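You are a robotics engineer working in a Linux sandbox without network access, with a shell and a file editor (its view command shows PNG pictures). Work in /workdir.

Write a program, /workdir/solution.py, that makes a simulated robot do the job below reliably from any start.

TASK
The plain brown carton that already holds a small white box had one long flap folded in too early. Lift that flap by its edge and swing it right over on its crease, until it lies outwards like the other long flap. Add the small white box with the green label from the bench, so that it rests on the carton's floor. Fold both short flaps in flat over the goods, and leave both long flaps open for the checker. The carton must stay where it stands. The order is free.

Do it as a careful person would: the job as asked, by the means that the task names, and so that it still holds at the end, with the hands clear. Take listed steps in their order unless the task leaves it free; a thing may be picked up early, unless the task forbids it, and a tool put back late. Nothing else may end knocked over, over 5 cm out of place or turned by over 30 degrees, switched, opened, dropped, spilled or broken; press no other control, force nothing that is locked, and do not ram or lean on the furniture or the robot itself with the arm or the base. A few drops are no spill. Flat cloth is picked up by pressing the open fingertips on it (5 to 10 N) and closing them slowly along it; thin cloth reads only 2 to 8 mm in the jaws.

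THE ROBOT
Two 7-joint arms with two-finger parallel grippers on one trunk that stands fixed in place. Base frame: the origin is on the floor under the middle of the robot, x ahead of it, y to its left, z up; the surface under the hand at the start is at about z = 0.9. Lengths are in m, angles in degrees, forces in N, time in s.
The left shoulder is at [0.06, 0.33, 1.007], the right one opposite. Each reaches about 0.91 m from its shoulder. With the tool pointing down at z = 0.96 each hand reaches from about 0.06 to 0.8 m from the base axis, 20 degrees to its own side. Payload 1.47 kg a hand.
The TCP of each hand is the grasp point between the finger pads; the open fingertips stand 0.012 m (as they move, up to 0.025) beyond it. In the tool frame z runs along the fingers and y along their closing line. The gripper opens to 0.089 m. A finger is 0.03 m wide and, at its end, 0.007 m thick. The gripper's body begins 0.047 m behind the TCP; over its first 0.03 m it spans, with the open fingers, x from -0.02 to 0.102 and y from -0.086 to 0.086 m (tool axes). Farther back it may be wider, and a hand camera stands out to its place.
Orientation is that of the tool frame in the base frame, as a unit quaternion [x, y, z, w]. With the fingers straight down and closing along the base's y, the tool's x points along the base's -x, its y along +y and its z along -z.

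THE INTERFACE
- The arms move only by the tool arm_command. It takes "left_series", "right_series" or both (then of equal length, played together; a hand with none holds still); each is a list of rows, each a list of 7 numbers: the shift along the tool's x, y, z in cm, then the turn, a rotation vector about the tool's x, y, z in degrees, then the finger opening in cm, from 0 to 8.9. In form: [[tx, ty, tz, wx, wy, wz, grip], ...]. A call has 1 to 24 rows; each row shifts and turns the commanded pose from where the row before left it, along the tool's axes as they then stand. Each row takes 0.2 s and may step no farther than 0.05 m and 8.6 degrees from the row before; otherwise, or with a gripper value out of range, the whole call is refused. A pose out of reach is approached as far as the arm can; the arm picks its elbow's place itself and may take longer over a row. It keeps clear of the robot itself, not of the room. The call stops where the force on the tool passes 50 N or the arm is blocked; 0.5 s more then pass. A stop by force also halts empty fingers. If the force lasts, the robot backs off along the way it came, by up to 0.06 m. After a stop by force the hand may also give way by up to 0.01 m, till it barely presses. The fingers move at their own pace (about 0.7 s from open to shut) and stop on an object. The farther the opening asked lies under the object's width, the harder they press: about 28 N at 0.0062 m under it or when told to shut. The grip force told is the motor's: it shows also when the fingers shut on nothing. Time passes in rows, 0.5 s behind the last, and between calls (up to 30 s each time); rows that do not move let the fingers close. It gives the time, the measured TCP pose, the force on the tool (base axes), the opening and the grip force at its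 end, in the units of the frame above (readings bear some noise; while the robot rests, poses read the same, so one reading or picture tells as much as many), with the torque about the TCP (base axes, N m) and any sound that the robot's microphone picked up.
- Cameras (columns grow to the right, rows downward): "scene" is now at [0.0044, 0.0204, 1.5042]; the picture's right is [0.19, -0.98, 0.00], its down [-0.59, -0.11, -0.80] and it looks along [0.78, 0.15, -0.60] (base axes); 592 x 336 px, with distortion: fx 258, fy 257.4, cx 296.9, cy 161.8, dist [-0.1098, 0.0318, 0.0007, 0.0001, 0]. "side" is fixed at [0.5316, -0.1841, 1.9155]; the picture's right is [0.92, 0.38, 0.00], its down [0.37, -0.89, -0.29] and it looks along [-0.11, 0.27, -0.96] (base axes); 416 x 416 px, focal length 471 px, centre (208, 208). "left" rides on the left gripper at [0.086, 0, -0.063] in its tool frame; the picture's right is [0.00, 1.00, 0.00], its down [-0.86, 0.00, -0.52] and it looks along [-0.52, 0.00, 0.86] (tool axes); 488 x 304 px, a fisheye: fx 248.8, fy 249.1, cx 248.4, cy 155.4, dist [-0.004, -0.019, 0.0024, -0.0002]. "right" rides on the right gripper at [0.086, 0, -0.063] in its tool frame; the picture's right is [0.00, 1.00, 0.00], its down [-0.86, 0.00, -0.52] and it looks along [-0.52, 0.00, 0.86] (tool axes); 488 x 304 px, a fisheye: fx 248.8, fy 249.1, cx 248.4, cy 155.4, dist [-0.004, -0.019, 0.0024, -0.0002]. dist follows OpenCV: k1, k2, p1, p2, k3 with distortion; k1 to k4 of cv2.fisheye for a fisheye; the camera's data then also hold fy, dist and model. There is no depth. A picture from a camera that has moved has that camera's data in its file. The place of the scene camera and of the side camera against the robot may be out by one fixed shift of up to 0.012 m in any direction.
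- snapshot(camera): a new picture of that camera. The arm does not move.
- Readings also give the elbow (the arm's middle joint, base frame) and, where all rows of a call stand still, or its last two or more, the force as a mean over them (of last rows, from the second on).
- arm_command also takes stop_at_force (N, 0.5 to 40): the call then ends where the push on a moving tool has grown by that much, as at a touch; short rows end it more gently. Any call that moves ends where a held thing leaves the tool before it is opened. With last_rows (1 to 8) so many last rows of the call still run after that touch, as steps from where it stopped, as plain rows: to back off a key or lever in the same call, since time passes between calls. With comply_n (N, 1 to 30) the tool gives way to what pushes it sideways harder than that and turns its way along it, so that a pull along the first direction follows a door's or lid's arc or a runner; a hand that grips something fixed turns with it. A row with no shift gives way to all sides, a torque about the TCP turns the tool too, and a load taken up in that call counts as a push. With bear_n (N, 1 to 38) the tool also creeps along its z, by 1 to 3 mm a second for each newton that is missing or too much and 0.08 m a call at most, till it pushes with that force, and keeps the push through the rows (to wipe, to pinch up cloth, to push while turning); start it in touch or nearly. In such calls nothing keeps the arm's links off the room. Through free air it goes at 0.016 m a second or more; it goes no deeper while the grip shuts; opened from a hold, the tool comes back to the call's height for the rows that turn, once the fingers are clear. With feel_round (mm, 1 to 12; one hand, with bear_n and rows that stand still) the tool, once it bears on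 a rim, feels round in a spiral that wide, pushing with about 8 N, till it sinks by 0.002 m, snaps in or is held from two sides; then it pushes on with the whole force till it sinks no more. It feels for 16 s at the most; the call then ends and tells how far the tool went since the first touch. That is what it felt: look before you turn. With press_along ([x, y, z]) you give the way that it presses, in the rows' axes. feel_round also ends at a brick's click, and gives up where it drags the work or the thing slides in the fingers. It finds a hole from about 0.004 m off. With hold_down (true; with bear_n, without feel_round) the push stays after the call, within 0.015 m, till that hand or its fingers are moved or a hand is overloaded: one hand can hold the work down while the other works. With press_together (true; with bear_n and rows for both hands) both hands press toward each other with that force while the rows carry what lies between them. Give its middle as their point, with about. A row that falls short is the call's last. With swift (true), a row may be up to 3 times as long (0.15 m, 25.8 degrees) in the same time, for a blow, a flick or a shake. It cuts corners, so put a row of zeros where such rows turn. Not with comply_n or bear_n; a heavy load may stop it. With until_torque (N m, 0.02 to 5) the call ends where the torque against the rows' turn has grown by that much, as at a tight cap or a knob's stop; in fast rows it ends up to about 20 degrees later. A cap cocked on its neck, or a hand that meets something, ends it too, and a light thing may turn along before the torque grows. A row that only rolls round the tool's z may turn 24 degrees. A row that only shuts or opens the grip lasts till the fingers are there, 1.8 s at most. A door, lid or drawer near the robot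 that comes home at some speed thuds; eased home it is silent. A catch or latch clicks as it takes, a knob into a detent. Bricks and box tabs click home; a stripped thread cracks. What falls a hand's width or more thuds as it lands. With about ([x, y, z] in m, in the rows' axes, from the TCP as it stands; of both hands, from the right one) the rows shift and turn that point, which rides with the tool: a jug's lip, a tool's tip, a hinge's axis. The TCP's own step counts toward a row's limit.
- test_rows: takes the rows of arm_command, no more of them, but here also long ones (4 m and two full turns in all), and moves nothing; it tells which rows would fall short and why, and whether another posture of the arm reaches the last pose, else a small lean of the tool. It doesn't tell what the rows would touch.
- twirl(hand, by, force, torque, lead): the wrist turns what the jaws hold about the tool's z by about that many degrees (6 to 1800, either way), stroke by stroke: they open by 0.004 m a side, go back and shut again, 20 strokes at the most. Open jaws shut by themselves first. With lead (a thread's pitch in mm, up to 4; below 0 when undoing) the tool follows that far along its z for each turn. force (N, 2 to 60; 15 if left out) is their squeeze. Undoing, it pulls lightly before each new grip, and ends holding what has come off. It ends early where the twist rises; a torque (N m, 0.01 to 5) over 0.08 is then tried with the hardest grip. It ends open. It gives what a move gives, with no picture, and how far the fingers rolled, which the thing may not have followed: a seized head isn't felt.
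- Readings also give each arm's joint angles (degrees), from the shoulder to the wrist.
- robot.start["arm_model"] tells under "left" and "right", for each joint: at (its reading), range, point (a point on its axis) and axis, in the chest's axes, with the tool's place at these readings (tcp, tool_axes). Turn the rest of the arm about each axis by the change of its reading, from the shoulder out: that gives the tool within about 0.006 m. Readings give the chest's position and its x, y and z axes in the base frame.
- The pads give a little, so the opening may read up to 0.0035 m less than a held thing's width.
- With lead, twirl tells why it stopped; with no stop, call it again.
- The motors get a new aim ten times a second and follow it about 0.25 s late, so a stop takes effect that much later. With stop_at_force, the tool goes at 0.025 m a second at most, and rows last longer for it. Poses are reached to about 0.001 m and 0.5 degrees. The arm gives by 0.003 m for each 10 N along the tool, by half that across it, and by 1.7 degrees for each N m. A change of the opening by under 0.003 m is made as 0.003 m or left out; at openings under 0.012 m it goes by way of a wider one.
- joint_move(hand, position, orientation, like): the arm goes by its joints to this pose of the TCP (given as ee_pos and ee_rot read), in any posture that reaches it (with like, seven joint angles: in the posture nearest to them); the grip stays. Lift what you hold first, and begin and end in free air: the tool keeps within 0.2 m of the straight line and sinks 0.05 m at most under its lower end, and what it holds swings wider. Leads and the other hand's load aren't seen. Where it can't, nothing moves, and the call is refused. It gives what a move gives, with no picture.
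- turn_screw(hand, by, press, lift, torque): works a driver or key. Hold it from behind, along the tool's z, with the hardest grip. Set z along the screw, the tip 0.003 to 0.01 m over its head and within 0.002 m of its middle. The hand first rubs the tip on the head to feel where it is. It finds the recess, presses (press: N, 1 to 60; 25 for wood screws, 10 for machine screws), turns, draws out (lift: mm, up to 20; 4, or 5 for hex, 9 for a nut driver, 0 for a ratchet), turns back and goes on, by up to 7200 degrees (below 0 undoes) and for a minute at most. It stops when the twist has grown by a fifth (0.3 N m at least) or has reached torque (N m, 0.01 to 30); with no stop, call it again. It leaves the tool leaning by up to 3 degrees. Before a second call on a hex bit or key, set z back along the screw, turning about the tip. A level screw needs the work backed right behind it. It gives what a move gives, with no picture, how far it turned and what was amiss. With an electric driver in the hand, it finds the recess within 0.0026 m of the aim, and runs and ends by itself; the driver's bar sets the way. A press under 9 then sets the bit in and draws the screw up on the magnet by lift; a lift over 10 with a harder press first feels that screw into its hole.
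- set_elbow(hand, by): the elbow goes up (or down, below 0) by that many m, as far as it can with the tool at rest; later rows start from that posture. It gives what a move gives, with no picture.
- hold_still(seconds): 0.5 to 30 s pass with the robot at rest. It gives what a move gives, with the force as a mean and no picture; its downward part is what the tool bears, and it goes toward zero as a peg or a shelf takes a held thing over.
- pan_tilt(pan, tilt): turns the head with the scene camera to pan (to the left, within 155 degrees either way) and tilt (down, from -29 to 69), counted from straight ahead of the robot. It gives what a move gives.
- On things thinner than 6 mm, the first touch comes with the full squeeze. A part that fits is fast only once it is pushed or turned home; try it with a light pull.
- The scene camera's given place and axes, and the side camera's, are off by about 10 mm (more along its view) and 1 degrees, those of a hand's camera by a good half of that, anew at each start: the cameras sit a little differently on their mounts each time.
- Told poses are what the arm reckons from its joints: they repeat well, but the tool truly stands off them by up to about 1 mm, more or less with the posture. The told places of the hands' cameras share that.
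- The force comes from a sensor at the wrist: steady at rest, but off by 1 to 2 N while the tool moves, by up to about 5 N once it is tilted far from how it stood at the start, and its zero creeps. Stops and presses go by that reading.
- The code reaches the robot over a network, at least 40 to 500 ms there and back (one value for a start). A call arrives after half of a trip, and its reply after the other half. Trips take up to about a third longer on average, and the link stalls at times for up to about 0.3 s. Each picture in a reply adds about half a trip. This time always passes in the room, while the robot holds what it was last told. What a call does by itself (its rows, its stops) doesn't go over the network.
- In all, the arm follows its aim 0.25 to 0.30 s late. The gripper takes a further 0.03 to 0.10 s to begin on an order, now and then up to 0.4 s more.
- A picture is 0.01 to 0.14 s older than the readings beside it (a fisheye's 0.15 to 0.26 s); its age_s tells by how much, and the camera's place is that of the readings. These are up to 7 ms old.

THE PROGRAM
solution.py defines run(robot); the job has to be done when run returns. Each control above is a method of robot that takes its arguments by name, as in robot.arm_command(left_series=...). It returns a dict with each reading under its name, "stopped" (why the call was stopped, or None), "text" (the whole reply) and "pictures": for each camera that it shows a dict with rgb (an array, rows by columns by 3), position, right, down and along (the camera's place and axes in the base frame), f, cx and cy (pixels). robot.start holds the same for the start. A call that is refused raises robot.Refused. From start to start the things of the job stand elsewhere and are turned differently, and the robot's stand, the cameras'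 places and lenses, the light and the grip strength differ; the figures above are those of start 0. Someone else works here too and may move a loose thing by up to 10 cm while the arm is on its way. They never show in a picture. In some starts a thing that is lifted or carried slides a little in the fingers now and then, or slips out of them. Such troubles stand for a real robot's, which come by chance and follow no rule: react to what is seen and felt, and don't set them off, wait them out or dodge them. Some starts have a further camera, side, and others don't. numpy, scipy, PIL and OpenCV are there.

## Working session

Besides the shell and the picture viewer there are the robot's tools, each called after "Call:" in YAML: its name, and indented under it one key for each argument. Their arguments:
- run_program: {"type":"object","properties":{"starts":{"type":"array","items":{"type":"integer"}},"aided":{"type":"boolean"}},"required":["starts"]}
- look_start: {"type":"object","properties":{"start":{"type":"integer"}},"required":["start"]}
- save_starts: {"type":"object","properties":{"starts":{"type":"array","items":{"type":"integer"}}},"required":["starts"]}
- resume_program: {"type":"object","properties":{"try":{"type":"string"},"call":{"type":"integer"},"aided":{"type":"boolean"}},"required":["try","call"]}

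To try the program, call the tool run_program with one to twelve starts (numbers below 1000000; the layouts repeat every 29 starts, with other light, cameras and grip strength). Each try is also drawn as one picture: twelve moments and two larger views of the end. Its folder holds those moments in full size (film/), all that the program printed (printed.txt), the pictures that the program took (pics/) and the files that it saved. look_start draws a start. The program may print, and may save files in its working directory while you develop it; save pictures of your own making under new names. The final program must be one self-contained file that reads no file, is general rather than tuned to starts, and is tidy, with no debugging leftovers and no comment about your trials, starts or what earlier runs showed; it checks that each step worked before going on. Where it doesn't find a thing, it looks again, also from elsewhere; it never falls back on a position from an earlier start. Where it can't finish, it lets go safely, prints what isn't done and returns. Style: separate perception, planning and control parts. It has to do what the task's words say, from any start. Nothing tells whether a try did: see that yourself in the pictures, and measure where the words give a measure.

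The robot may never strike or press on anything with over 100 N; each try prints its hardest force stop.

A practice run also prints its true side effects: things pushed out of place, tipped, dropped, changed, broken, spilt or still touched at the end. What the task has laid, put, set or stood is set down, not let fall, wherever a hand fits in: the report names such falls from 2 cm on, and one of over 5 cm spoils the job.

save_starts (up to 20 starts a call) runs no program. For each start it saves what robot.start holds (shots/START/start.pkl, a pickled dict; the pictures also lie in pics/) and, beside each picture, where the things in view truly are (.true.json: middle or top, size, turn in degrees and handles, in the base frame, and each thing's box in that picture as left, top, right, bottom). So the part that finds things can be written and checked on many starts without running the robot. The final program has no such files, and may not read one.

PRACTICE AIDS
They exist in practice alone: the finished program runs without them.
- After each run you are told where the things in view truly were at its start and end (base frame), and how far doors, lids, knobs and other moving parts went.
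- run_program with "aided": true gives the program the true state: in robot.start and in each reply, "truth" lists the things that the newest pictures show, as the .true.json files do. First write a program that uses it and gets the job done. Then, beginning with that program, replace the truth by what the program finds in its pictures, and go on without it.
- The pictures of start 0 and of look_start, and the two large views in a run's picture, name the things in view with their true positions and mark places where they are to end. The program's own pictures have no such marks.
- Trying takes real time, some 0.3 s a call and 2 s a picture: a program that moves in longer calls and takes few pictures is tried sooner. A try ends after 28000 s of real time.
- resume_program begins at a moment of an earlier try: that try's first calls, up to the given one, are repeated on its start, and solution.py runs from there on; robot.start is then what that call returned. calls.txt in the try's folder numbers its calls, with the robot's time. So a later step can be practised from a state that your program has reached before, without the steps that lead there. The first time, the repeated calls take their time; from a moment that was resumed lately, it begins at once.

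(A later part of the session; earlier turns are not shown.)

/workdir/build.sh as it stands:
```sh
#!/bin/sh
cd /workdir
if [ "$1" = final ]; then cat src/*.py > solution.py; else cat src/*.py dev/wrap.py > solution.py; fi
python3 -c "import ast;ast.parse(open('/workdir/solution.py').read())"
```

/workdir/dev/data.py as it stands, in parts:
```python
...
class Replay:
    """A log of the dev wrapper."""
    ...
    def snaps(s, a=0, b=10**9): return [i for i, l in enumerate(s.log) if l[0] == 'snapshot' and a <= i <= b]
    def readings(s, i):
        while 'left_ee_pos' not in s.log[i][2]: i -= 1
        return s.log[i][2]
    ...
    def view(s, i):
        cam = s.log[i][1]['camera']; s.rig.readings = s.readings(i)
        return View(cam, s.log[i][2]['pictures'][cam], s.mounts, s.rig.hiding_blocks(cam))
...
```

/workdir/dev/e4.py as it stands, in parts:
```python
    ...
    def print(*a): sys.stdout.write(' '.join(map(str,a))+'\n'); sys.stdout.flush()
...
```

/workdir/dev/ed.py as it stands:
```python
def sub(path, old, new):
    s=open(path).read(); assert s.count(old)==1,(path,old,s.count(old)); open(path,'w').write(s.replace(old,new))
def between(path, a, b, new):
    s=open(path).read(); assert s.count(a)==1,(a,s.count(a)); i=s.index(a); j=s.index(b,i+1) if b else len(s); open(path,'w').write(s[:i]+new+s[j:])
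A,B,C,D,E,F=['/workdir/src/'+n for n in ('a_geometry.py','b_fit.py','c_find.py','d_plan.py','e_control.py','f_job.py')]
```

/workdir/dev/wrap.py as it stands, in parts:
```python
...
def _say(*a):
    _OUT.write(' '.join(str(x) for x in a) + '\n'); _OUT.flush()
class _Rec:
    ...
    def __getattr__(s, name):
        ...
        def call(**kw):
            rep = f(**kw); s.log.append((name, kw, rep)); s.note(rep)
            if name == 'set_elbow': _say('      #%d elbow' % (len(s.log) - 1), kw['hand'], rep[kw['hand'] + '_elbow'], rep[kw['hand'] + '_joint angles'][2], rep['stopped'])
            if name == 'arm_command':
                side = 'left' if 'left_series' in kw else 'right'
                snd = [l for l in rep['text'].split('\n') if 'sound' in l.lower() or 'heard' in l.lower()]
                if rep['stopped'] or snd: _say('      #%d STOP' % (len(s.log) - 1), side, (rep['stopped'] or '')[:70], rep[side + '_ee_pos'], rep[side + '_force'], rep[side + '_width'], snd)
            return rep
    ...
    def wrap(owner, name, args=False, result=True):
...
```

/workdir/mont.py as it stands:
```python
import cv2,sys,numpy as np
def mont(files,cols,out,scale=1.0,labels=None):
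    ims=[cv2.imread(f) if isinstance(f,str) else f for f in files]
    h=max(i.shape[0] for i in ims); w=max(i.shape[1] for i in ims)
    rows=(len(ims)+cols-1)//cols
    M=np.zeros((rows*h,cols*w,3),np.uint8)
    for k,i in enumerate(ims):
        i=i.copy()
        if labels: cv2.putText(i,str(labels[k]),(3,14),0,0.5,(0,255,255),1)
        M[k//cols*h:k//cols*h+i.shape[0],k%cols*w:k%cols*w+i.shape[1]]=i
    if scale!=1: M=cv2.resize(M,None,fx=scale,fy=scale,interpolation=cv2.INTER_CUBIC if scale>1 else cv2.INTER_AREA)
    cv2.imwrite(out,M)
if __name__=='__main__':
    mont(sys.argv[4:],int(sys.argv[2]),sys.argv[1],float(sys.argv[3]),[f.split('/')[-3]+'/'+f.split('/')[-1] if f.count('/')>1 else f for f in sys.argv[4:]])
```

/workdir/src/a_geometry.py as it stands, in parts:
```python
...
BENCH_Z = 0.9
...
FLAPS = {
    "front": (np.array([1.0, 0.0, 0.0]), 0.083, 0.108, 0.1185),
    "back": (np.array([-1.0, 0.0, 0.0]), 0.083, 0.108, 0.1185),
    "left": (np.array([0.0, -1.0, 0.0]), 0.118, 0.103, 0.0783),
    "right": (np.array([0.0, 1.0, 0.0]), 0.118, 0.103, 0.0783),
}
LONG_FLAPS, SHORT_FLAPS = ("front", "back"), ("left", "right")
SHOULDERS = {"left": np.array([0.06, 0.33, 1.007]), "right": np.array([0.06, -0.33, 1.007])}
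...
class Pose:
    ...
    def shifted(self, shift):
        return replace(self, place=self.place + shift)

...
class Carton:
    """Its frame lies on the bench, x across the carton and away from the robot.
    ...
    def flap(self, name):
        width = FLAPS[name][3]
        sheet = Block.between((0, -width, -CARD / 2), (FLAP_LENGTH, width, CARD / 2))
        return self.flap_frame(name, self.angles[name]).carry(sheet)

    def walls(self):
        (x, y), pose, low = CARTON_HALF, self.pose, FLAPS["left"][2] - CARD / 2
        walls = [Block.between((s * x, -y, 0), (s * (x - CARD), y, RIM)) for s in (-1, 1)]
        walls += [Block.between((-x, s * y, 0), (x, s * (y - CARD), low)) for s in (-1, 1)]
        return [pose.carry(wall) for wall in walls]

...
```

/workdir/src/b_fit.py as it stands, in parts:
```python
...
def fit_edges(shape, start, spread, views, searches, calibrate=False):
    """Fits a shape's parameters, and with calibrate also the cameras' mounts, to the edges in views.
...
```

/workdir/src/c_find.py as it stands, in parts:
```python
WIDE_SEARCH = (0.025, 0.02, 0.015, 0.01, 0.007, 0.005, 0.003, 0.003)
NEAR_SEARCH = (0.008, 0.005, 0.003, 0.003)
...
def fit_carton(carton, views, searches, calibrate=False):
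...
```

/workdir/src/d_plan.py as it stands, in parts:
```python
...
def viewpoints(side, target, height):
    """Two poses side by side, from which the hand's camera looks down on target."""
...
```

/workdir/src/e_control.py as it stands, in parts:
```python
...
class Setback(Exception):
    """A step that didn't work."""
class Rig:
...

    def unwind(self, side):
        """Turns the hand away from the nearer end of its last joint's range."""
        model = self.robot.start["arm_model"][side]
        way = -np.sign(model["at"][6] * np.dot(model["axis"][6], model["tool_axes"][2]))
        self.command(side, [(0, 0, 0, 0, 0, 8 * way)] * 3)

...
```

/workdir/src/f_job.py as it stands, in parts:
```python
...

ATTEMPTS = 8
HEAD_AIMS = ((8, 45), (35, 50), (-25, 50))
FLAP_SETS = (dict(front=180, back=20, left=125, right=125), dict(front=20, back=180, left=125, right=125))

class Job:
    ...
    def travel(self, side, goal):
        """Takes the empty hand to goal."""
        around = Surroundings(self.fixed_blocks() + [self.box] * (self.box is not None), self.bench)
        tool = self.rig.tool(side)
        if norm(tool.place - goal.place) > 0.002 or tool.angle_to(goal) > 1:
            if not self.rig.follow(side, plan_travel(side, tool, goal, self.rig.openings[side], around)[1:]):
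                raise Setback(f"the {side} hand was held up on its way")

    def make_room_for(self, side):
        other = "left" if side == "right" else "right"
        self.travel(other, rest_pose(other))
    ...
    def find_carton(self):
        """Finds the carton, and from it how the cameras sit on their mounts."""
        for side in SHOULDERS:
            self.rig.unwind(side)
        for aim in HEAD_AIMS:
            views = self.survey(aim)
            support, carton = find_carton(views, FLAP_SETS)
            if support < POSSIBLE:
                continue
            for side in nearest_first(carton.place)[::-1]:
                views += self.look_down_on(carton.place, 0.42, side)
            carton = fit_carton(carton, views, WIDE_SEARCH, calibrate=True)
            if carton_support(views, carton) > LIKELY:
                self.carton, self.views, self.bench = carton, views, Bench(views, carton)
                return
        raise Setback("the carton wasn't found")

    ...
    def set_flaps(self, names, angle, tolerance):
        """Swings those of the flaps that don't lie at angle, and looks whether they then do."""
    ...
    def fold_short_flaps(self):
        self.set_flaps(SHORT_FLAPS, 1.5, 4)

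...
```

View /workdir/v/a.png

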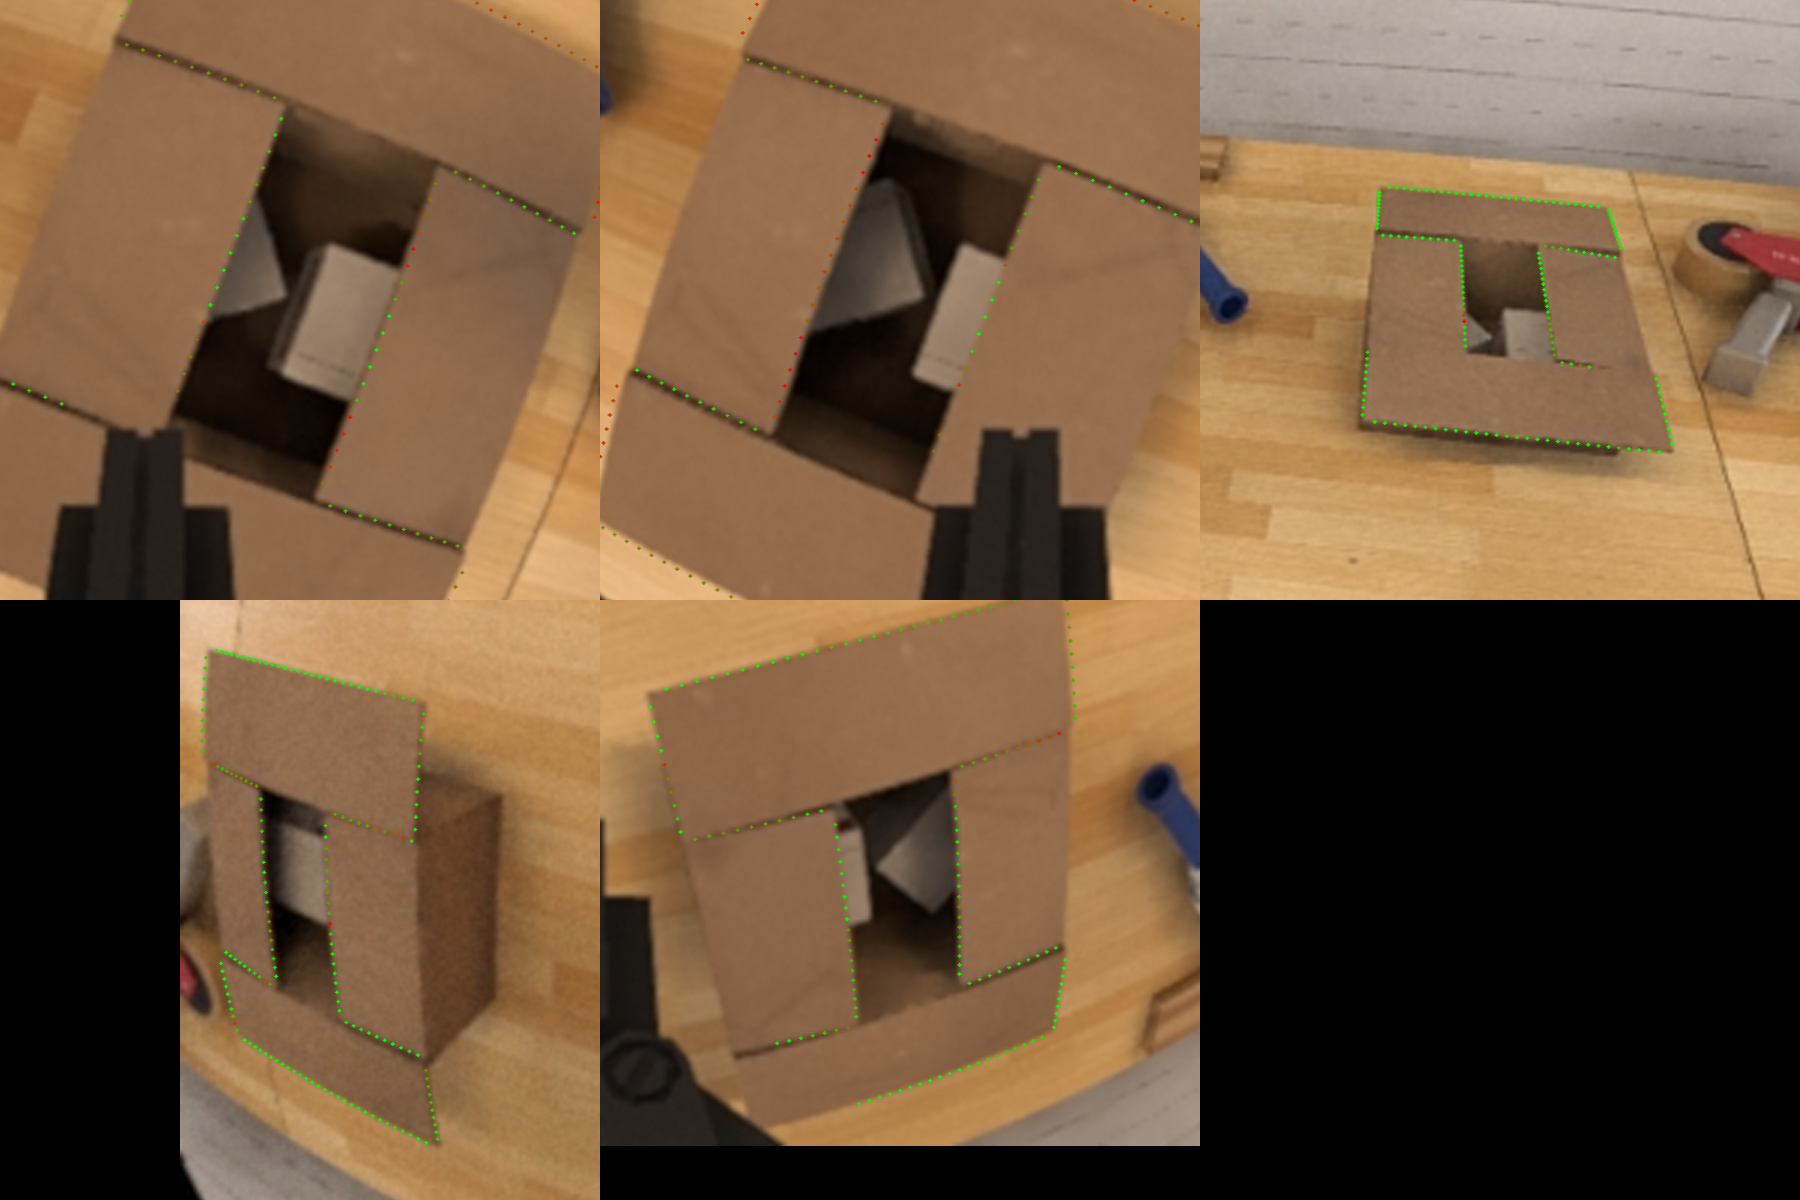

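```bash
cd /workdir; cat > dev/t46.py <<'E'
from data import *
import re
for run in sys.argv[1:]:
    r=Replay(run); txt=open(f'/workdir/runs/{run}/out.txt').read()
    fits=[]; lines=txt.split('\n')
    for k,l in enumerate(lines):
        m=re.search(r'fit_carton Carton\((\[.*?\]) (\S+) (\[.*?\])\)',l)
        if m:
            i=int(re.search(r'#(\d+)',lines[k+1])[1]); fits.append((i,Carton(np.array(eval(m[1])+[0.9]),float(m[2]),dict(zip(FLAPS,eval(m[3]))))))
    i,c=fits[0]; fit_carton(c,[r.view(k) for k in r.snaps(0,i)],WIDE_SEARCH,calibrate=True); base=dict(r.mounts)
    for i,c in dict(fits).items():
        if run=='019_start118' and i>340: c=Carton(np.array([0.58,-0.13,0.9]),0,dict(front=181,back=182.7,left=1.5,right=4.4))
        for k in r.snaps(0,i)[-5:]:
            v=r.view(k)
            if v.name=='scene': continue
            fl=[c.flap(n) for n in FLAPS]
            s=fit_edges(lambda x:([f.shifted(x) for f in fl],dict(screens=[w.shifted(x) for w in c.walls()],flaps=True)),np.zeros(3),[0.01]*3,[v],NEAR_SEARCH)
            if v.name=='right': print(run,k,v.name,(1000*s).round(1),r.readings(k)[v.name+'_joint angles'])
E
timeout 300 python3 -u dev/t46.py 019_start118 019_start117
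```

```text
019_start118 9 right [-0.2 -0.1  0.6] [67.1, -4.9, -55.7, 65.7, 3.3, 130.3, -151.1]
019_start118 24 right [ 0.1  0.2 -0.4] [28.6, -12.6, 0.2, 99.9, -4.3, 62.8, 9.0]
019_start118 27 right [-0.1 -0.1  0.1] [23.9, -12.7, -9.6, 99.7, 1.1, 62.9, -6.8]
019_start118 38 right [-0.   0.  -0.7] [15.3, -12.2, 11.9, 99.2, -1.1, 62.9, 7.1]
019_start118 41 right [-0.1 -0.2 -0.2] [11.1, -11.9, 1.2, 99.2, 5.6, 62.8, -10.0]
019_start118 49 right [-1.1 -1.2  3.9] [16.4, -2.1, -10.0, 65.1, 6.2, 131.0, -155.0]
019_start118 70 right [-0.1  0.1 -0.4] [-6.0, -14.2, 29.3, 99.1, 6.1, 63.1, 2.0]
019_start118 73 right [ 0.  -0.4 -0.4] [-8.9, -12.8, 18.2, 99.4, 10.7, 63.3, -13.2]
019_start118 81 right [-0.9 -0.4  3.5] [-0.7, -1.7, 5.9, 64.5, 7.3, 131.5, -155.5]
019_start118 117 right [ 0.1  0.2 -1.1] [-32.5, -19.9, 48.8, 98.1, 17.5, 65.6, -5.5]
019_start118 120 right [-0.3 -0.5 -1.3] [-33.2, -15.8, 37.5, 98.8, 18.8, 65.0, -18.8]
019_start118 128 right [-0.4  0.2  0.8] [-19.1, -2.3, 23.5, 65.0, 7.5, 131.1, -156.1]
019_start118 165 right [ 0.1  0.1 -0.9] [-29.7, -19.4, 46.9, 98.6, 16.5, 64.8, -4.8]
019_start118 168 right [-0.3 -0.6 -0.9] [-30.6, -15.3, 35.7, 98.7, 17.8, 65.0, -18.1]
019_start118 176 right [-0.5  0.4  1. ] [-17.7, -2.4, 21.8, 65.3, 8.0, 131.1, -156.2]
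019_start118 339 right [-0.1 -0.4 -5.2] [-120.5, 13.3, 154.8, 98.9, -13.4, 64.1, 15.6]
019_start118 342 right [-0.7 -0.9 -5.2] [-118.4, 16.3, 140.1, 98.7, -11.2, 63.9, 1.4]
019_start118 350 right [-0.7 -0.3 -1.2] [-67.6, 28.5, 113.7, 64.1, -17.0, 133.6, -125.7]
019_start117 9 right [-0.3 -0.4  0.4] [73.9, -5.9, -61.0, 65.8, 2.5, 130.2, -150.1]
019_start117 24 right [-0.  -0.   0.2] [32.2, -12.0, -2.5, 99.1, -5.2, 63.3, 9.7]
019_start117 27 right [ 0.1 -0.2  0.1] [27.3, -12.5, -12.4, 99.3, 0.5, 63.2, -6.3]
019_start117 38 right [ 0.2 -0.  -0.4] [17.6, -12.3, 9.8, 99.2, -1.3, 63.2, 7.1]
019_start117 41 right [-0.3 -0.3 -0.4] [13.3, -12.0, -0.7, 99.1, 4.7, 63.2, -9.4]
019_start117 49 right [-0.4 -0.3  0.8] [19.6, -2.5, -13.0, 65.4, 6.3, 130.7, -154.5]
019_start117 144 right [-0.1  0.2  0.1] [31.8, -11.9, -2.1, 99.1, -5.4, 63.3, 9.6]
019_start117 147 right [ 0.  -0.5 -0.2] [27.0, -12.0, -12.0, 98.6, 0.5, 63.8, -6.3]
019_start117 155 right [-0.5 -0.4  0.9] [32.9, -2.1, -25.9, 64.9, 6.2, 131.1, -154.2]
```

```bash
cd /workdir; cat > dev/t47.py <<'E'
from data import *
for d in sorted(glob.glob('/workdir/runs/'+sys.argv[1])):
    if not os.path.exists(d+'/log.pkl'): continue
    run=d.split('/')[-1]; r=Replay(run); out=[]
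    for s in SHOULDERS:
        J=np.array([l[2][s+'_joint angles'] for l in r.log if s+'_joint angles' in l[2]])
        out.append(' '.join('%4d:%-4d'%(J[:,k].min(),J[:,k].max()) for k in (0,1,2,4,6)))
    print(run.ljust(13),'%3d'%len(r.log),' | '.join(out))
E
timeout 500 python3 -u dev/t47.py '01[2-9]*'
```

```text
012_start13   156   20:160   -43:27   -161:6     -27:40   -158:8    |  -32:49    -29:28    -29:65    -40:41   -155:159 
012_start14   184  -53:77    -86:32    -63:47    -33:43   -156:32   |  -57:47    -45:20    -27:57    -55:43   -157:60  
012_start15   192  -10:107   -55:29    -68:31    -30:39   -155:10   | -151:76    -37:51    -60:156   -33:37   -155:127 
012_start16   149   21:138   -41:33   -160:5     -26:71   -158:10   | -154:48    -43:47    -28:155   -41:44   -155:133 
012_start17   198 -105:107   -51:39    -68:79    -29:41   -155:145  |  -11:77    -35:11    -61:34    -28:40   -155:41  
012_start7    149   11:106   -41:25    -68:8     -27:58   -155:8    |   -3:90    -35:40    -98:33    -28:20   -154:144 
013_start47   683  -79:145   -98:17    -70:28    -49:38   -156:167  |  -53:69    -73:5     -56:54    -34:46   -156:38  
013_start48   145    3:83    -46:37    -67:24    -22:44   -154:15   |   -3:77    -36:9     -62:32    -34:42   -155:51  
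013_start49   157  -38:78    -74:32    -63:45    -22:43   -155:47   |  -17:70    -33:14    -49:48    -43:43   -155:58  
013_start50   185   -8:73    -58:27    -60:26    -24:43   -155:30   |  -19:71    -43:34    -52:70    -42:43   -155:68  
013_start52   153    0:91    -47:28    -70:9     -27:67   -155:6    |    0:83    -36:17    -67:32    -27:46   -154:146 
014_start47   288   -1:102   -46:19    -69:32    -30:52   -155:10   |  -23:69    -39:12    -56:51    -28:41   -155:150 
014_start53   142    2:86    -65:39    -70:18    -22:43   -154:7    |  -38:43    -37:14    -24:56    -48:42   -156:54  
014_start54   149  -24:88    -56:42    -69:41    -24:40   -155:71   |  -13:77    -35:21    -58:42    -42:42   -155:62  
014_start55   325  -64:92    -72:38    -71:49    -24:43   -155:34   |  -47:70    -42:9     -55:53    -36:42   -155:49  
014_start56   144   23:102   -39:36    -70:6     -26:50   -154:16   |   -7:77    -35:17    -58:32    -38:43   -155:55  
014_start57   262   -1:108   -56:31    -69:19    -28:63   -155:29   | -159:75    -60:54    -59:173   -38:25   -154:127 
015_start0    285  -45:104  -116:25    -69:35    -79:45   -154:40   |  -37:72    -36:13    -55:59    -42:43   -155:60  
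015_start11   285  -29:93   -116:25    -60:21    -72:47   -155:44   |  -14:108   -41:12    -68:46    -42:43   -155:65  
016_start0    182  -63:105   -82:25    -70:37    -27:46   -155:11   |  -42:72    -35:13    -55:59    -41:43   -156:61  
016_start11   182  -29:64    -85:28    -49:34    -30:43   -155:14   |  -15:108   -41:12    -67:46    -41:43   -155:65  
017_start0    239  -92:105   -78:27    -70:45    -32:52   -155:153  |  -40:72    -34:13    -55:58    -41:43   -156:60  
017_start11   385  -46:107   -84:25    -71:74    -33:45   -155:127  |  -91:108   -54:12    -68:118   -42:59   -156:65  
018_start0    531  -78:104   -83:28    -74:52    -38:43   -156:143  |  -62:72    -61:13    -55:57    -41:67   -156:60  
018_start12   811  -69:134   -92:40    -53:61    -42:43   -156:74   |  -76:53    -75:17    -43:70    -53:57   -156:151 
019_start116  199  -18:78    -73:26    -64:21    -21:43   -154:10   | -169:41    -28:45    -20:161   -60:33   -154:63  
019_start117  156    1:83    -63:24    -67:19    -22:56   -155:9    |    3:76    -35:22    -61:43    -38:48   -154:148 
019_start118  351   -6:103   -54:41    -69:9     -32:42   -155:39   | -175:70    -54:66    -55:165   -38:54   -156:54  
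019_start119  141   28:103   -58:25    -71:13    -28:54   -154:102  |  -41:51    -33:17    -31:59    -51:43   -156:59  
019_start120  208   -3:75    -57:26    -63:17    -22:50   -155:10   |    3:166   -44:58   -151:18    -27:60   -157:91  
019_start121  144   16:100   -49:18    -71:11    -29:46   -154:76   |  -12:73    -34:13    -55:43    -40:43   -155:61  
019_start122  159  -68:108   -46:57    -67:92    -55:37   -155:153  |   -8:71    -34:18    -57:33    -36:42   -155:53  
019_start123  145   -9:59    -39:28    -49:28    -18:48   -156:11   |    2:92    -36:38   -104:27    -28:30   -154:84  
```

```bash
cd /workdir; cat > /tmp/e.py <<'E'
exec(open('/workdir/dev/ed.py').read())
sub(E,'''    def unwind(self, side):
''','''    def unwind_shoulder(self, side):
        """With the upper arm near upright, the first and third joints wind up against each other."""
        first, _, third, *others = self.readings[side + "_joint angles"]
        if abs(third) > 45:
            with suppress(Setback):
                self.call(self.robot.joint_move, hand=side, position=self.readings[side + "_ee_pos"],
                          orientation=self.readings[side + "_ee_rot"], like=[first + third, 0, 0, *others])

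    def unwind_wrist(self, side):
''')
sub(F,'self.rig.unwind(side)','self.rig.unwind_wrist(side)')
sub(F,'''                raise Setback(f"the {side} hand was held up on its way")
''','''                raise Setback(f"the {side} hand was held up on its way")
            if goal.place[2] > FREE_AIR:
                self.rig.unwind_shoulder(side)
''')
sub(F,'''ATTEMPTS = 8
''','''ATTEMPTS = 8
FREE_AIR = BENCH_Z + 0.31                   # above this a hand may stray from its path
''')
sub(F,'self.set_flaps(SHORT_FLAPS, 1.5, 4)','self.set_flaps(SHORT_FLAPS, 0.5, 5)')
sub('/workdir/dev/wrap.py','''            if name == 'arm_command':''','''            if name == 'joint_move': _say('      #%d joint_move' % (len(s.log) - 1), kw['hand'], s.log[-2][2].get(kw['hand'] + '_joint angles'), '=>', rep[kw['hand'] + '_joint angles'], kw['position'], rep[kw['hand'] + '_ee_pos'], rep['stopped'], 'dt %.1f' % (rep['t'] - s.log[-2][2].get('t', 0)))
            if name == 'arm_command':''')
sub('/workdir/dev/wrap.py','''            rep = f(**kw); s.log''','''            try: rep = f(**kw)
            except s.Refused as e:
                _say('      REFUSED', name, e); raise
            s.log''')
E
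python3 /tmp/e.py; ./build.sh; python3 -c "
import sys; sys.path.append('/workdir/dev')
from data import *
for h in (0.42,0.34,0.33): print(viewpoints('left',np.array([0.53,-0.1,0.9]),h)[0].place)
r=Replay('019_start118'); print(type(r.log[1][2]['left_ee_pos']), r.log[0][2]['arm_model']['right'])"
```

```text
[ 0.539 -0.027  1.222]
[ 0.539 -0.027  1.142]
[ 0.539 -0.027  1.132]
<class 'list'> {'at': [70.64, -36.22, -25.48, 99.35, -15.88, 113.05, -136.64], 'range': [[-175.0, 175.0], [-116.0, 118.0], [-175.0, 175.0], [-3.0, 181.0], [-175.0, 175.0], [-95.0, 178.0], [-175.0, 175.0]], 'point': [[0.06, -0.33, 0.0], [0.06, -0.33, 0.0], [0.0026, -0.4933, 0.2364], [0.0366, -0.4647, 0.2644], [0.2594, -0.2855, 0.4682], [0.2594, -0.2855, 0.4682], [0.3149, -0.233, 0.3715]], 'axis': [[0.0, 0.0, 1.0], [-0.9435, 0.3315, 0.0], [-0.1959, -0.5574, 0.8068], [-0.7366, 0.6267, 0.2542], [0.6706, 0.6278, 0.3952], [-0.6844, 0.7291, 0.0029], [0.001, 0.0049, -1.0]], 'slides': [False, False, False, False, False, False, False], 'tcp': [0.3151, -0.2323, 0.2217], 'tool_axes': [[-1.0, 0.0031, -0.0009], [0.0031, 1.0, 0.0049], [0.001, 0.0049, -1.0]]}
```

Call:
run_program:
  starts: [124,125,126,127,128,129]

```text
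start 124: the program ran to its end; ended at 251 s after 149 calls; force stops 0; side effects: none; picture: runs/020_start124/film.png
truly, at the start (base frame, m): order box long back flap middle [0.576, -0.13, 1.023], turned to 21.6 degrees (shut 0.0, open 190.0); box of cable clips middle [0.313, 0.431, 0.925], turned 129.0 degrees; order box inside top [0.53, -0.13, 0.904], turned -90.0 degrees; order box short left flap middle [0.53, 0.011, 1.036], turned to 125.0 degrees (shut 0.0, open 190.0); order box short right flap middle [0.53, -0.271, 1.036], turned to 125.0 degrees (shut 0.0, open 190.0); order box long front flap middle [0.407, -0.13, 1.007], turned to 180.5 degrees (shut 0.0, open 190.0); staple gun lever middle [0.548, 0.406, 1.032], turned to -0.0 degrees (shut 0.0, open 22.0); staple gun magazine slider middle [0.529, 0.284, 0.916], slid to 0.0 (shut 0.0, open 0.09); stretch film dispenser middle [0.669, 0.213, 0.936], turned -52.0 degrees; order box middle [0.53, -0.13, 0.953], turned -90.0 degrees; staple gun middle [0.545, 0.386, 0.961], turned -99.0 degrees; box of wood screws middle [0.53, -0.19, 0.934], turned -90.0 degrees
truly, at the end (base frame, m): order box long back flap middle [0.653, -0.13, 1.007], turned to 180.6 degrees (shut 0.0, open 190.0); box of cable clips middle [0.533, -0.077, 0.929], turned 53.0 degrees; order box short left flap middle [0.53, -0.052, 1.003], turned to -0.0 degrees (shut 0.0, open 190.0); order box short right flap middle [0.53, -0.208, 1.004], turned to 0.8 degrees (shut 0.0, open 190.0); order box long front flap middle [0.407, -0.13, 1.007], turned to 180.9 degrees (shut 0.0, open 190.0); staple gun lever middle [0.548, 0.406, 1.032], turned to -0.0 degrees (shut 0.0, open 22.0); box of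 wood screws middle [0.53, -0.19, 0.934], turned -90.0 degrees; staple gun middle [0.545, 0.386, 0.961], turned -99.0 degrees; staple gun magazine slider middle [0.529, 0.284, 0.916], slid to 0.0 (shut 0.0, open 0.09); order box middle [0.53, -0.13, 0.953], turned -90.0 degrees; stretch film dispenser middle [0.669, 0.213, 0.936], turned -52.0 degrees; tape gun middle [0.638, -0.436, 0.933], turned -112.0 degrees
truly, parts that move: order box long back flap turns from 0 (shut) to 190 (open) degrees: 21.6 at the start, 21.6 to 180.6 on the way, 180.6 at the end; order box short left flap turns from 0 (shut) to 190 (open) degrees: 125 at the start, 0 to 125.1 on the way, -0 at the end; order box short right flap turns from 0 (shut) to 190 (open) degrees: 125 at the start, 0.8 to 125.1 on the way, 0.8 at the end; order box long front flap turns from 0 (shut) to 190 (open) degrees: 180.5 at the start, 180.5 to 180.9 on the way, 180.9 at the end; staple gun lever turns from 0 (shut) to 22 (open) degrees: -0 at the start, -0 to -0 on the way, -0 at the end; staple gun magazine slider slides from 0 (shut) to 90 (open) mm: 0 at the start, 0 to 0 on the way, 0 at the end; tape gun tape roll turns from 0 (shut) to 360 (open) degrees: 0.1 at the start, 0.1 to 0.1 on the way, 0.1 at the end; tape gun pressure roller turns from 0 (shut) to 360 (open) degrees: -0 at the start, -0 to -0 on the way, -0 at the end
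Done.

start 125: the program ran to its end; ended at 305 s after 177 calls; force stops 0; side effects: none; picture: runs/020_start125/film.png
truly, at the start (base frame, m): order box long back flap middle [0.576, -0.08, 1.023], turned to 21.6 degrees (shut 0.0, open 190.0); box of cable clips middle [0.458, 0.12, 0.925], turned -177.0 degrees; order box inside top [0.53, -0.08, 0.904], turned -90.0 degrees; order box short left flap middle [0.53, 0.061, 1.036], turned to 125.0 degrees (shut 0.0, open 190.0); order box short right flap middle [0.53, -0.221, 1.036], turned to 125.0 degrees (shut 0.0, open 190.0); order box long front flap middle [0.407, -0.08, 1.007], turned to 180.5 degrees (shut 0.0, open 190.0); order box middle [0.53, -0.08, 0.953], turned -90.0 degrees; box of wood screws middle [0.53, -0.14, 0.934], turned -90.0 degrees; staple gun magazine slider middle [0.529, 0.334, 0.916], slid to 0.0 (shut 0.0, open 0.09); stretch film dispenser middle [0.669, 0.263, 0.936], turned -52.0 degrees; staple gun lever middle [0.548, 0.456, 1.032], turned to -0.0 degrees (shut 0.0, open 22.0)
truly, at the end (base frame, m): order box long back flap middle [0.653, -0.08, 1.008], turned to 180.4 degrees (shut 0.0, open 190.0); box of cable clips middle [0.53, -0.027, 0.929], turned 105.0 degrees; order box inside top [0.53, -0.08, 0.904], turned -90.0 degrees; order box short left flap middle [0.53, -0.002, 1.003], turned to 0.2 degrees (shut 0.0, open 190.0); order box short right flap middle [0.53, -0.158, 1.004], turned to 1.2 degrees (shut 0.0, open 190.0); order box long front flap middle [0.407, -0.08, 1.007], turned to 180.9 degrees (shut 0.0, open 190.0); staple gun lever middle [0.548, 0.456, 1.032], turned to -0.0 degrees (shut 0.0, open 22.0);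 staple gun magazine slider middle [0.529, 0.334, 0.916], slid to 0.0 (shut 0.0, open 0.09); box of wood screws middle [0.53, -0.14, 0.934], turned -90.0 degrees; staple gun middle [0.545, 0.436, 0.961], turned -99.0 degrees; order box middle [0.53, -0.08, 0.953], turned -90.0 degrees; stretch film dispenser middle [0.669, 0.263, 0.936], turned -52.0 degrees; tape gun middle [0.638, -0.386, 0.933], turned -112.0 degrees
truly, parts that move: order box long back flap turns from 0 (shut) to 190 (open) degrees: 21.6 at the start, 21.6 to 180.4 on the way, 180.4 at the end; order box short left flap turns from 0 (shut) to 190 (open) degrees: 125 at the start, 0.2 to 125.1 on the way, 0.2 at the end; order box short right flap turns from 0 (shut) to 190 (open) degrees: 125 at the start, 1.2 to 125.1 on the way, 1.2 at the end; order box long front flap turns from 0 (shut) to 190 (open) degrees: 180.5 at the start, 180.5 to 180.9 on the way, 180.9 at the end; staple gun magazine slider slides from 0 (shut) to 90 (open) mm: 0 at the start, 0 to 0 on the way, 0 at the end; staple gun lever turns from 0 (shut) to 22 (open) degrees: -0 at the start, -0 to -0 on the way, -0 at the end; tape gun tape roll turns from 0 (shut) to 360 (open) degrees: 0.1 at the start, 0.1 to 0.1 on the way, 0.1 at the end; tape gun pressure roller turns from 0 (shut) to 360 (open) degrees: -0 at the start, -0 to -0 on the way, -0 at the end
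Done.

start 126: the program ran to its end; ended at 362 s after 191 calls; force stops 0; side effects: none; picture: runs/020_start126/film.png
truly, at the start (base frame, m): order box long back flap middle [0.576, -0.08, 1.023], turned to 21.6 degrees (shut 0.0, open 190.0); box of cable clips middle [0.47, 0.481, 0.925], turned 91.0 degrees; order box inside top [0.53, -0.08, 0.904], turned -90.0 degrees; order box short left flap middle [0.53, 0.061, 1.036], turned to 125.0 degrees (shut 0.0, open 190.0); order box short right flap middle [0.53, -0.221, 1.036], turned to 125.0 degrees (shut 0.0, open 190.0); order box long front flap middle [0.407, -0.08, 1.007], turned to 180.5 degrees (shut 0.0, open 190.0); order box middle [0.53, -0.08, 0.953], turned -90.0 degrees; staple gun magazine slider middle [0.529, 0.334, 0.916], slid to 0.0 (shut 0.0, open 0.09); box of wood screws middle [0.53, -0.14, 0.934], turned -90.0 degrees; stretch film dispenser middle [0.669, 0.263, 0.936], turned -52.0 degrees; staple gun lever middle [0.548, 0.456, 1.032], turned to -0.0 degrees (shut 0.0, open 22.0); staple gun middle [0.545, 0.436, 0.961], turned -99.0 degrees
truly, at the end (base frame, m): order box long back flap middle [0.653, -0.08, 1.008], turned to 180.1 degrees (shut 0.0, open 190.0); box of cable clips middle [0.532, -0.027, 0.929], turned -120.0 degrees; order box short left flap middle [0.53, -0.002, 1.004], turned to 1.5 degrees (shut 0.0, open 190.0); order box short right flap middle [0.53, -0.158, 1.004], turned to 0.9 degrees (shut 0.0, open 190.0); order box long front flap middle [0.407, -0.08, 1.007], turned to 181.0 degrees (shut 0.0, open 190.0); staple gun lever middle [0.548, 0.456, 1.032], turned to -0.0 degrees (shut 0.0, open 22.0); staple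 gun magazine slider middle [0.529, 0.334, 0.916], slid to 0.0 (shut 0.0, open 0.09); box of wood screws middle [0.53, -0.14, 0.934], turned -90.0 degrees; staple gun middle [0.545, 0.436, 0.961], turned -99.0 degrees; order box middle [0.53, -0.08, 0.953], turned -90.0 degrees; stretch film dispenser middle [0.669, 0.263, 0.936], turned -52.0 degrees; tape gun middle [0.638, -0.386, 0.933], turned -112.0 degrees
truly, parts that move: order box long back flap turns from 0 (shut) to 190 (open) degrees: 21.6 at the start, 21.6 to 180.1 on the way, 180.1 at the end; order box short left flap turns from 0 (shut) to 190 (open) degrees: 125 at the start, 1.5 to 125.1 on the way, 1.5 at the end; order box short right flap turns from 0 (shut) to 190 (open) degrees: 125 at the start, 0.9 to 125.1 on the way, 0.9 at the end; order box long front flap turns from 0 (shut) to 190 (open) degrees: 180.5 at the start, 180.5 to 181 on the way, 181 at the end; staple gun magazine slider slides from 0 (shut) to 90 (open) mm: 0 at the start, 0 to 0 on the way, 0 at the end; staple gun lever turns from 0 (shut) to 22 (open) degrees: -0 at the start, -0 to -0 on the way, -0 at the end; tape gun tape roll turns from 0 (shut) to 360 (open) degrees: 0.1 at the start, 0.1 to 0.1 on the way, 0.1 at the end; tape gun pressure roller turns from 0 (shut) to 360 (open) degrees: -0 at the start, -0 to -0 on the way, -0 at the end
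Done.

start 127: the program ran to its end; ended at 313 s after 144 calls; force stops 0; side effects: none; picture: runs/020_start127/film.png
truly, at the start (base frame, m): order box long back flap middle [0.576, -0.08, 1.023], turned to 21.6 degrees (shut 0.0, open 190.0); box of cable clips middle [0.312, 0.269, 0.925], turned -5.0 degrees; order box inside top [0.53, -0.08, 0.904], turned -90.0 degrees; order box short left flap middle [0.53, 0.061, 1.036], turned to 125.0 degrees (shut 0.0, open 190.0); order box short right flap middle [0.53, -0.221, 1.036], turned to 125.0 degrees (shut 0.0, open 190.0); order box long front flap middle [0.407, -0.08, 1.007], turned to 180.5 degrees (shut 0.0, open 190.0); tape gun middle [0.638, -0.386, 0.933], turned -112.0 degrees; box of wood screws middle [0.53, -0.14, 0.934], turned -90.0 degrees; tape gun tape roll middle [0.498, -0.538, 0.928], turned to 0.1 degrees (shut 0.0, open 360.0); tape gun pressure roller middle [0.653, -0.454, 0.936], turned to -0.0 degrees (shut 0.0, open 360.0); order box middle [0.53, -0.08, 0.953], turned -90.0 degrees; tape gun middle [0.426, -0.599, 0.933], turned -86.0 degrees; tape gun tape roll middle [0.729, -0.363, 0.928], turned to 0.1 degrees (shut 0.0, open 360.0); tape gun pressure roller middle [0.47, -0.653, 0.936], turned to -0.0 degrees (shut 0.0, open 360.0)
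truly, at the end (base frame, m): order box long back flap middle [0.653, -0.08, 1.008], turned to 179.8 degrees (shut 0.0, open 190.0); box of cable clips middle [0.529, -0.026, 0.929], turned -60.0 degrees; order box inside top [0.53, -0.08, 0.904], turned -90.0 degrees; order box short left flap middle [0.53, -0.002, 1.003], turned to 0.1 degrees (shut 0.0, open 190.0); order box short right flap middle [0.53, -0.158, 1.003], turned to 0.6 degrees (shut 0.0, open 190.0); order box long front flap middle [0.407, -0.08, 1.007], turned to 181.0 degrees (shut 0.0, open 190.0); staple gun lever middle [0.548, 0.456, 1.032], turned to -0.0 degrees (shut 0.0, open 22.0); staple gun magazine slider middle [0.529, 0.334, 0.916], slid to 0.0 (shut 0.0, open 0.09); box of wood screws middle [0.53, -0.14, 0.934], turned -90.0 degrees; staple gun middle [0.545, 0.436, 0.961], turned -99.0 degrees; order box middle [0.53, -0.08, 0.953], turned -90.0 degrees; stretch film dispenser middle [0.669, 0.263, 0.936], turned -52.0 degrees; tape gun middle [0.638, -0.386, 0.933], turned -112.0 degrees
truly, parts that move: order box long back flap turns from 0 (shut) to 190 (open) degrees: 21.6 at the start, 21.6 to 179.8 on the way, 179.8 at the end; order box short left flap turns from 0 (shut) to 190 (open) degrees: 125 at the start, 0.1 to 125.1 on the way, 0.1 at the end; order box short right flap turns from 0 (shut) to 190 (open) degrees: 125 at the start, 0.6 to 125.2 on the way, 0.6 at the end; order box long front flap turns from 0 (shut) to 190 (open) degrees: 180.5 at the start, 180.5 to 181 on the way, 181 at the end; tape gun tape roll turns from 0 (shut) to 360 (open) degrees: 0.1 at the start, 0.1 to 0.1 on the way, 0.1 at the end; tape gun pressure roller turns from 0 (shut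) to 360 (open) degrees: -0 at the start, -0 to -0 on the way, -0 at the end; tape gun tape roll turns from 0 (shut) to 360 (open) degrees: 0.1 at the start, 0.1 to 0.1 on the way, 0.1 at the end; tape gun pressure roller turns from 0 (shut) to 360 (open) degrees: -0 at the start, -0 to -0 on the way, -0 at the end
Done.

start 128: the program ran to its end; ended at 280 s after 153 calls; force stops 0; side effects: none; picture: runs/020_start128/film.png
truly, at the start (base frame, m): order box long back flap middle [0.576, -0.13, 1.023], turned to 21.6 degrees (shut 0.0, open 190.0); box of cable clips middle [0.292, 0.379, 0.925], turned 109.0 degrees; order box inside top [0.53, -0.13, 0.904], turned -90.0 degrees; order box short left flap middle [0.53, 0.011, 1.036], turned to 125.0 degrees (shut 0.0, open 190.0); order box short right flap middle [0.53, -0.271, 1.036], turned to 125.0 degrees (shut 0.0, open 190.0); order box long front flap middle [0.407, -0.13, 1.007], turned to 180.5 degrees (shut 0.0, open 190.0); box of wood screws middle [0.53, -0.19, 0.934], turned -90.0 degrees; order box middle [0.53, -0.13, 0.953], turned -90.0 degrees; staple gun magazine slider middle [0.529, 0.284, 0.916], slid to 0.0 (shut 0.0, open 0.09); staple gun lever middle [0.548, 0.406, 1.032], turned to -0.0 degrees (shut 0.0, open 22.0); stretch film dispenser middle [0.669, 0.213, 0.936], turned -52.0 degrees; tape gun tape roll middle [0.498, -0.588, 0.928], turned to 0.1 degrees (shut 0.0, open 360.0); tape gun middle [0.638, -0.436, 0.933], turned -112.0 degrees; tape gun middle [0.426, -0.649, 0.933], turned -86.0 degrees; staple gun middle [0.545, 0.386, 0.961], turned -99.0 degrees
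truly, at the end (base frame, m): order box long back flap middle [0.653, -0.13, 1.008], turned to 179.9 degrees (shut 0.0, open 190.0); box of cable clips middle [0.53, -0.075, 0.929], turned 60.0 degrees; order box inside top [0.53, -0.13, 0.904], turned -90.0 degrees; order box short left flap middle [0.53, -0.052, 1.003], turned to -0.0 degrees (shut 0.0, open 190.0); order box short right flap middle [0.53, -0.208, 1.003], turned to 0.3 degrees (shut 0.0, open 190.0); order box long front flap middle [0.407, -0.13, 1.007], turned to 181.0 degrees (shut 0.0, open 190.0); staple gun lever middle [0.548, 0.406, 1.032], turned to -0.0 degrees (shut 0.0, open 22.0); box of wood screws middle [0.53, -0.19, 0.934], turned -90.0 degrees; staple gun middle [0.545, 0.386, 0.961], turned -99.0 degrees; staple gun magazine slider middle [0.529, 0.284, 0.916], slid to 0.0 (shut 0.0, open 0.09); order box middle [0.53, -0.13, 0.953], turned -90.0 degrees; stretch film dispenser middle [0.669, 0.213, 0.936], turned -52.0 degrees; tape gun middle [0.638, -0.436, 0.933], turned -112.0 degrees
truly, parts that move: order box long back flap turns from 0 (shut) to 190 (open) degrees: 21.6 at the start, 21.6 to 179.9 on the way, 179.9 at the end; order box short left flap turns from 0 (shut) to 190 (open) degrees: 125 at the start, -0 to 125.1 on the way, -0 at the end; order box short right flap turns from 0 (shut) to 190 (open) degrees: 125 at the start, 0.3 to 125.1 on the way, 0.3 at the end; order box long front flap turns from 0 (shut) to 190 (open) degrees: 180.5 at the start, 180.5 to 181 on the way, 181 at the end; staple gun magazine slider slides from 0 (shut) to 90 (open) mm: 0 at the start, 0 to 0 on the way, 0 at the end; staple gun lever turns from 0 (shut) to 22 (open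) degrees: -0 at the start, -0 to -0 on the way, -0 at the end; tape gun tape roll turns from 0 (shut) to 360 (open) degrees: 0.1 at the start, 0.1 to 0.1 on the way, 0.1 at the end; tape gun pressure roller turns from 0 (shut) to 360 (open) degrees: -0 at the start, -0 to -0 on the way, -0 at the end
Done.

start 129: the program ran to its end; ended at 255 s after 151 calls; force stops 0; side effects: none; picture: runs/020_start129/film.png
truly, at the start (base frame, m): order box long back flap middle [0.626, -0.13, 1.023], turned to 21.6 degrees (shut 0.0, open 190.0); box of cable clips middle [0.422, 0.098, 0.925], turned -56.0 degrees; order box inside top [0.58, -0.13, 0.904], turned -90.0 degrees; order box short left flap middle [0.58, 0.011, 1.036], turned to 125.0 degrees (shut 0.0, open 190.0); order box short right flap middle [0.58, -0.271, 1.036], turned to 125.0 degrees (shut 0.0, open 190.0); order box long front flap middle [0.457, -0.13, 1.007], turned to 180.5 degrees (shut 0.0, open 190.0); box of wood screws middle [0.58, -0.19, 0.934], turned -90.0 degrees; order box middle [0.58, -0.13, 0.953], turned -90.0 degrees
truly, at the end (base frame, m): order box long back flap middle [0.703, -0.13, 1.007], turned to 181.1 degrees (shut 0.0, open 190.0); box of cable clips middle [0.577, -0.076, 0.929], turned 127.0 degrees; order box inside top [0.58, -0.13, 0.904], turned -90.0 degrees; order box short left flap middle [0.58, -0.052, 1.003], turned to -0.0 degrees (shut 0.0, open 190.0); order box short right flap middle [0.58, -0.208, 1.003], turned to 0.5 degrees (shut 0.0, open 190.0); order box long front flap middle [0.457, -0.13, 1.007], turned to 181.0 degrees (shut 0.0, open 190.0); staple gun lever middle [0.598, 0.406, 1.032],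 turned to -0.0 degrees (shut 0.0, open 22.0); box of wood screws middle [0.58, -0.19, 0.934], turned -90.0 degrees; staple gun magazine slider middle [0.579, 0.284, 0.916], slid to 0.0 (shut 0.0, open 0.09); staple gun middle [0.595, 0.386, 0.961], turned -99.0 degrees; order box middle [0.58, -0.13, 0.953], turned -90.0 degrees
truly, parts that move: order box long back flap turns from 0 (shut) to 190 (open) degrees: 21.6 at the start, 21.6 to 181.1 on the way, 181.1 at the end; order box short left flap turns from 0 (shut) to 190 (open) degrees: 125 at the start, -0 to 125.1 on the way, -0 at the end; order box short right flap turns from 0 (shut) to 190 (open) degrees: 125 at the start, 0.5 to 125.2 on the way, 0.5 at the end; order box long front flap turns from 0 (shut) to 190 (open) degrees: 180.5 at the start, 180.5 to 181 on the way, 181 at the end; staple gun lever turns from 0 (shut) to 22 (open) degrees: -0 at the start, -0 to -0 on the way, -0 at the end; staple gun magazine slider slides from 0 (shut) to 90 (open) mm: 0 at the start, 0 to 0 on the way, 0 at the end; tape gun tape roll turns from 0 (shut) to 360 (open) degrees: 0.1 at the start, 0.1 to 0.1 on the way, 0.1 at the end; cable reel first socket flap turns from 0 (shut) to 95 (open) degrees: 0 at the start, 0 to 0 on the way, 0 at the end
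Done.
```

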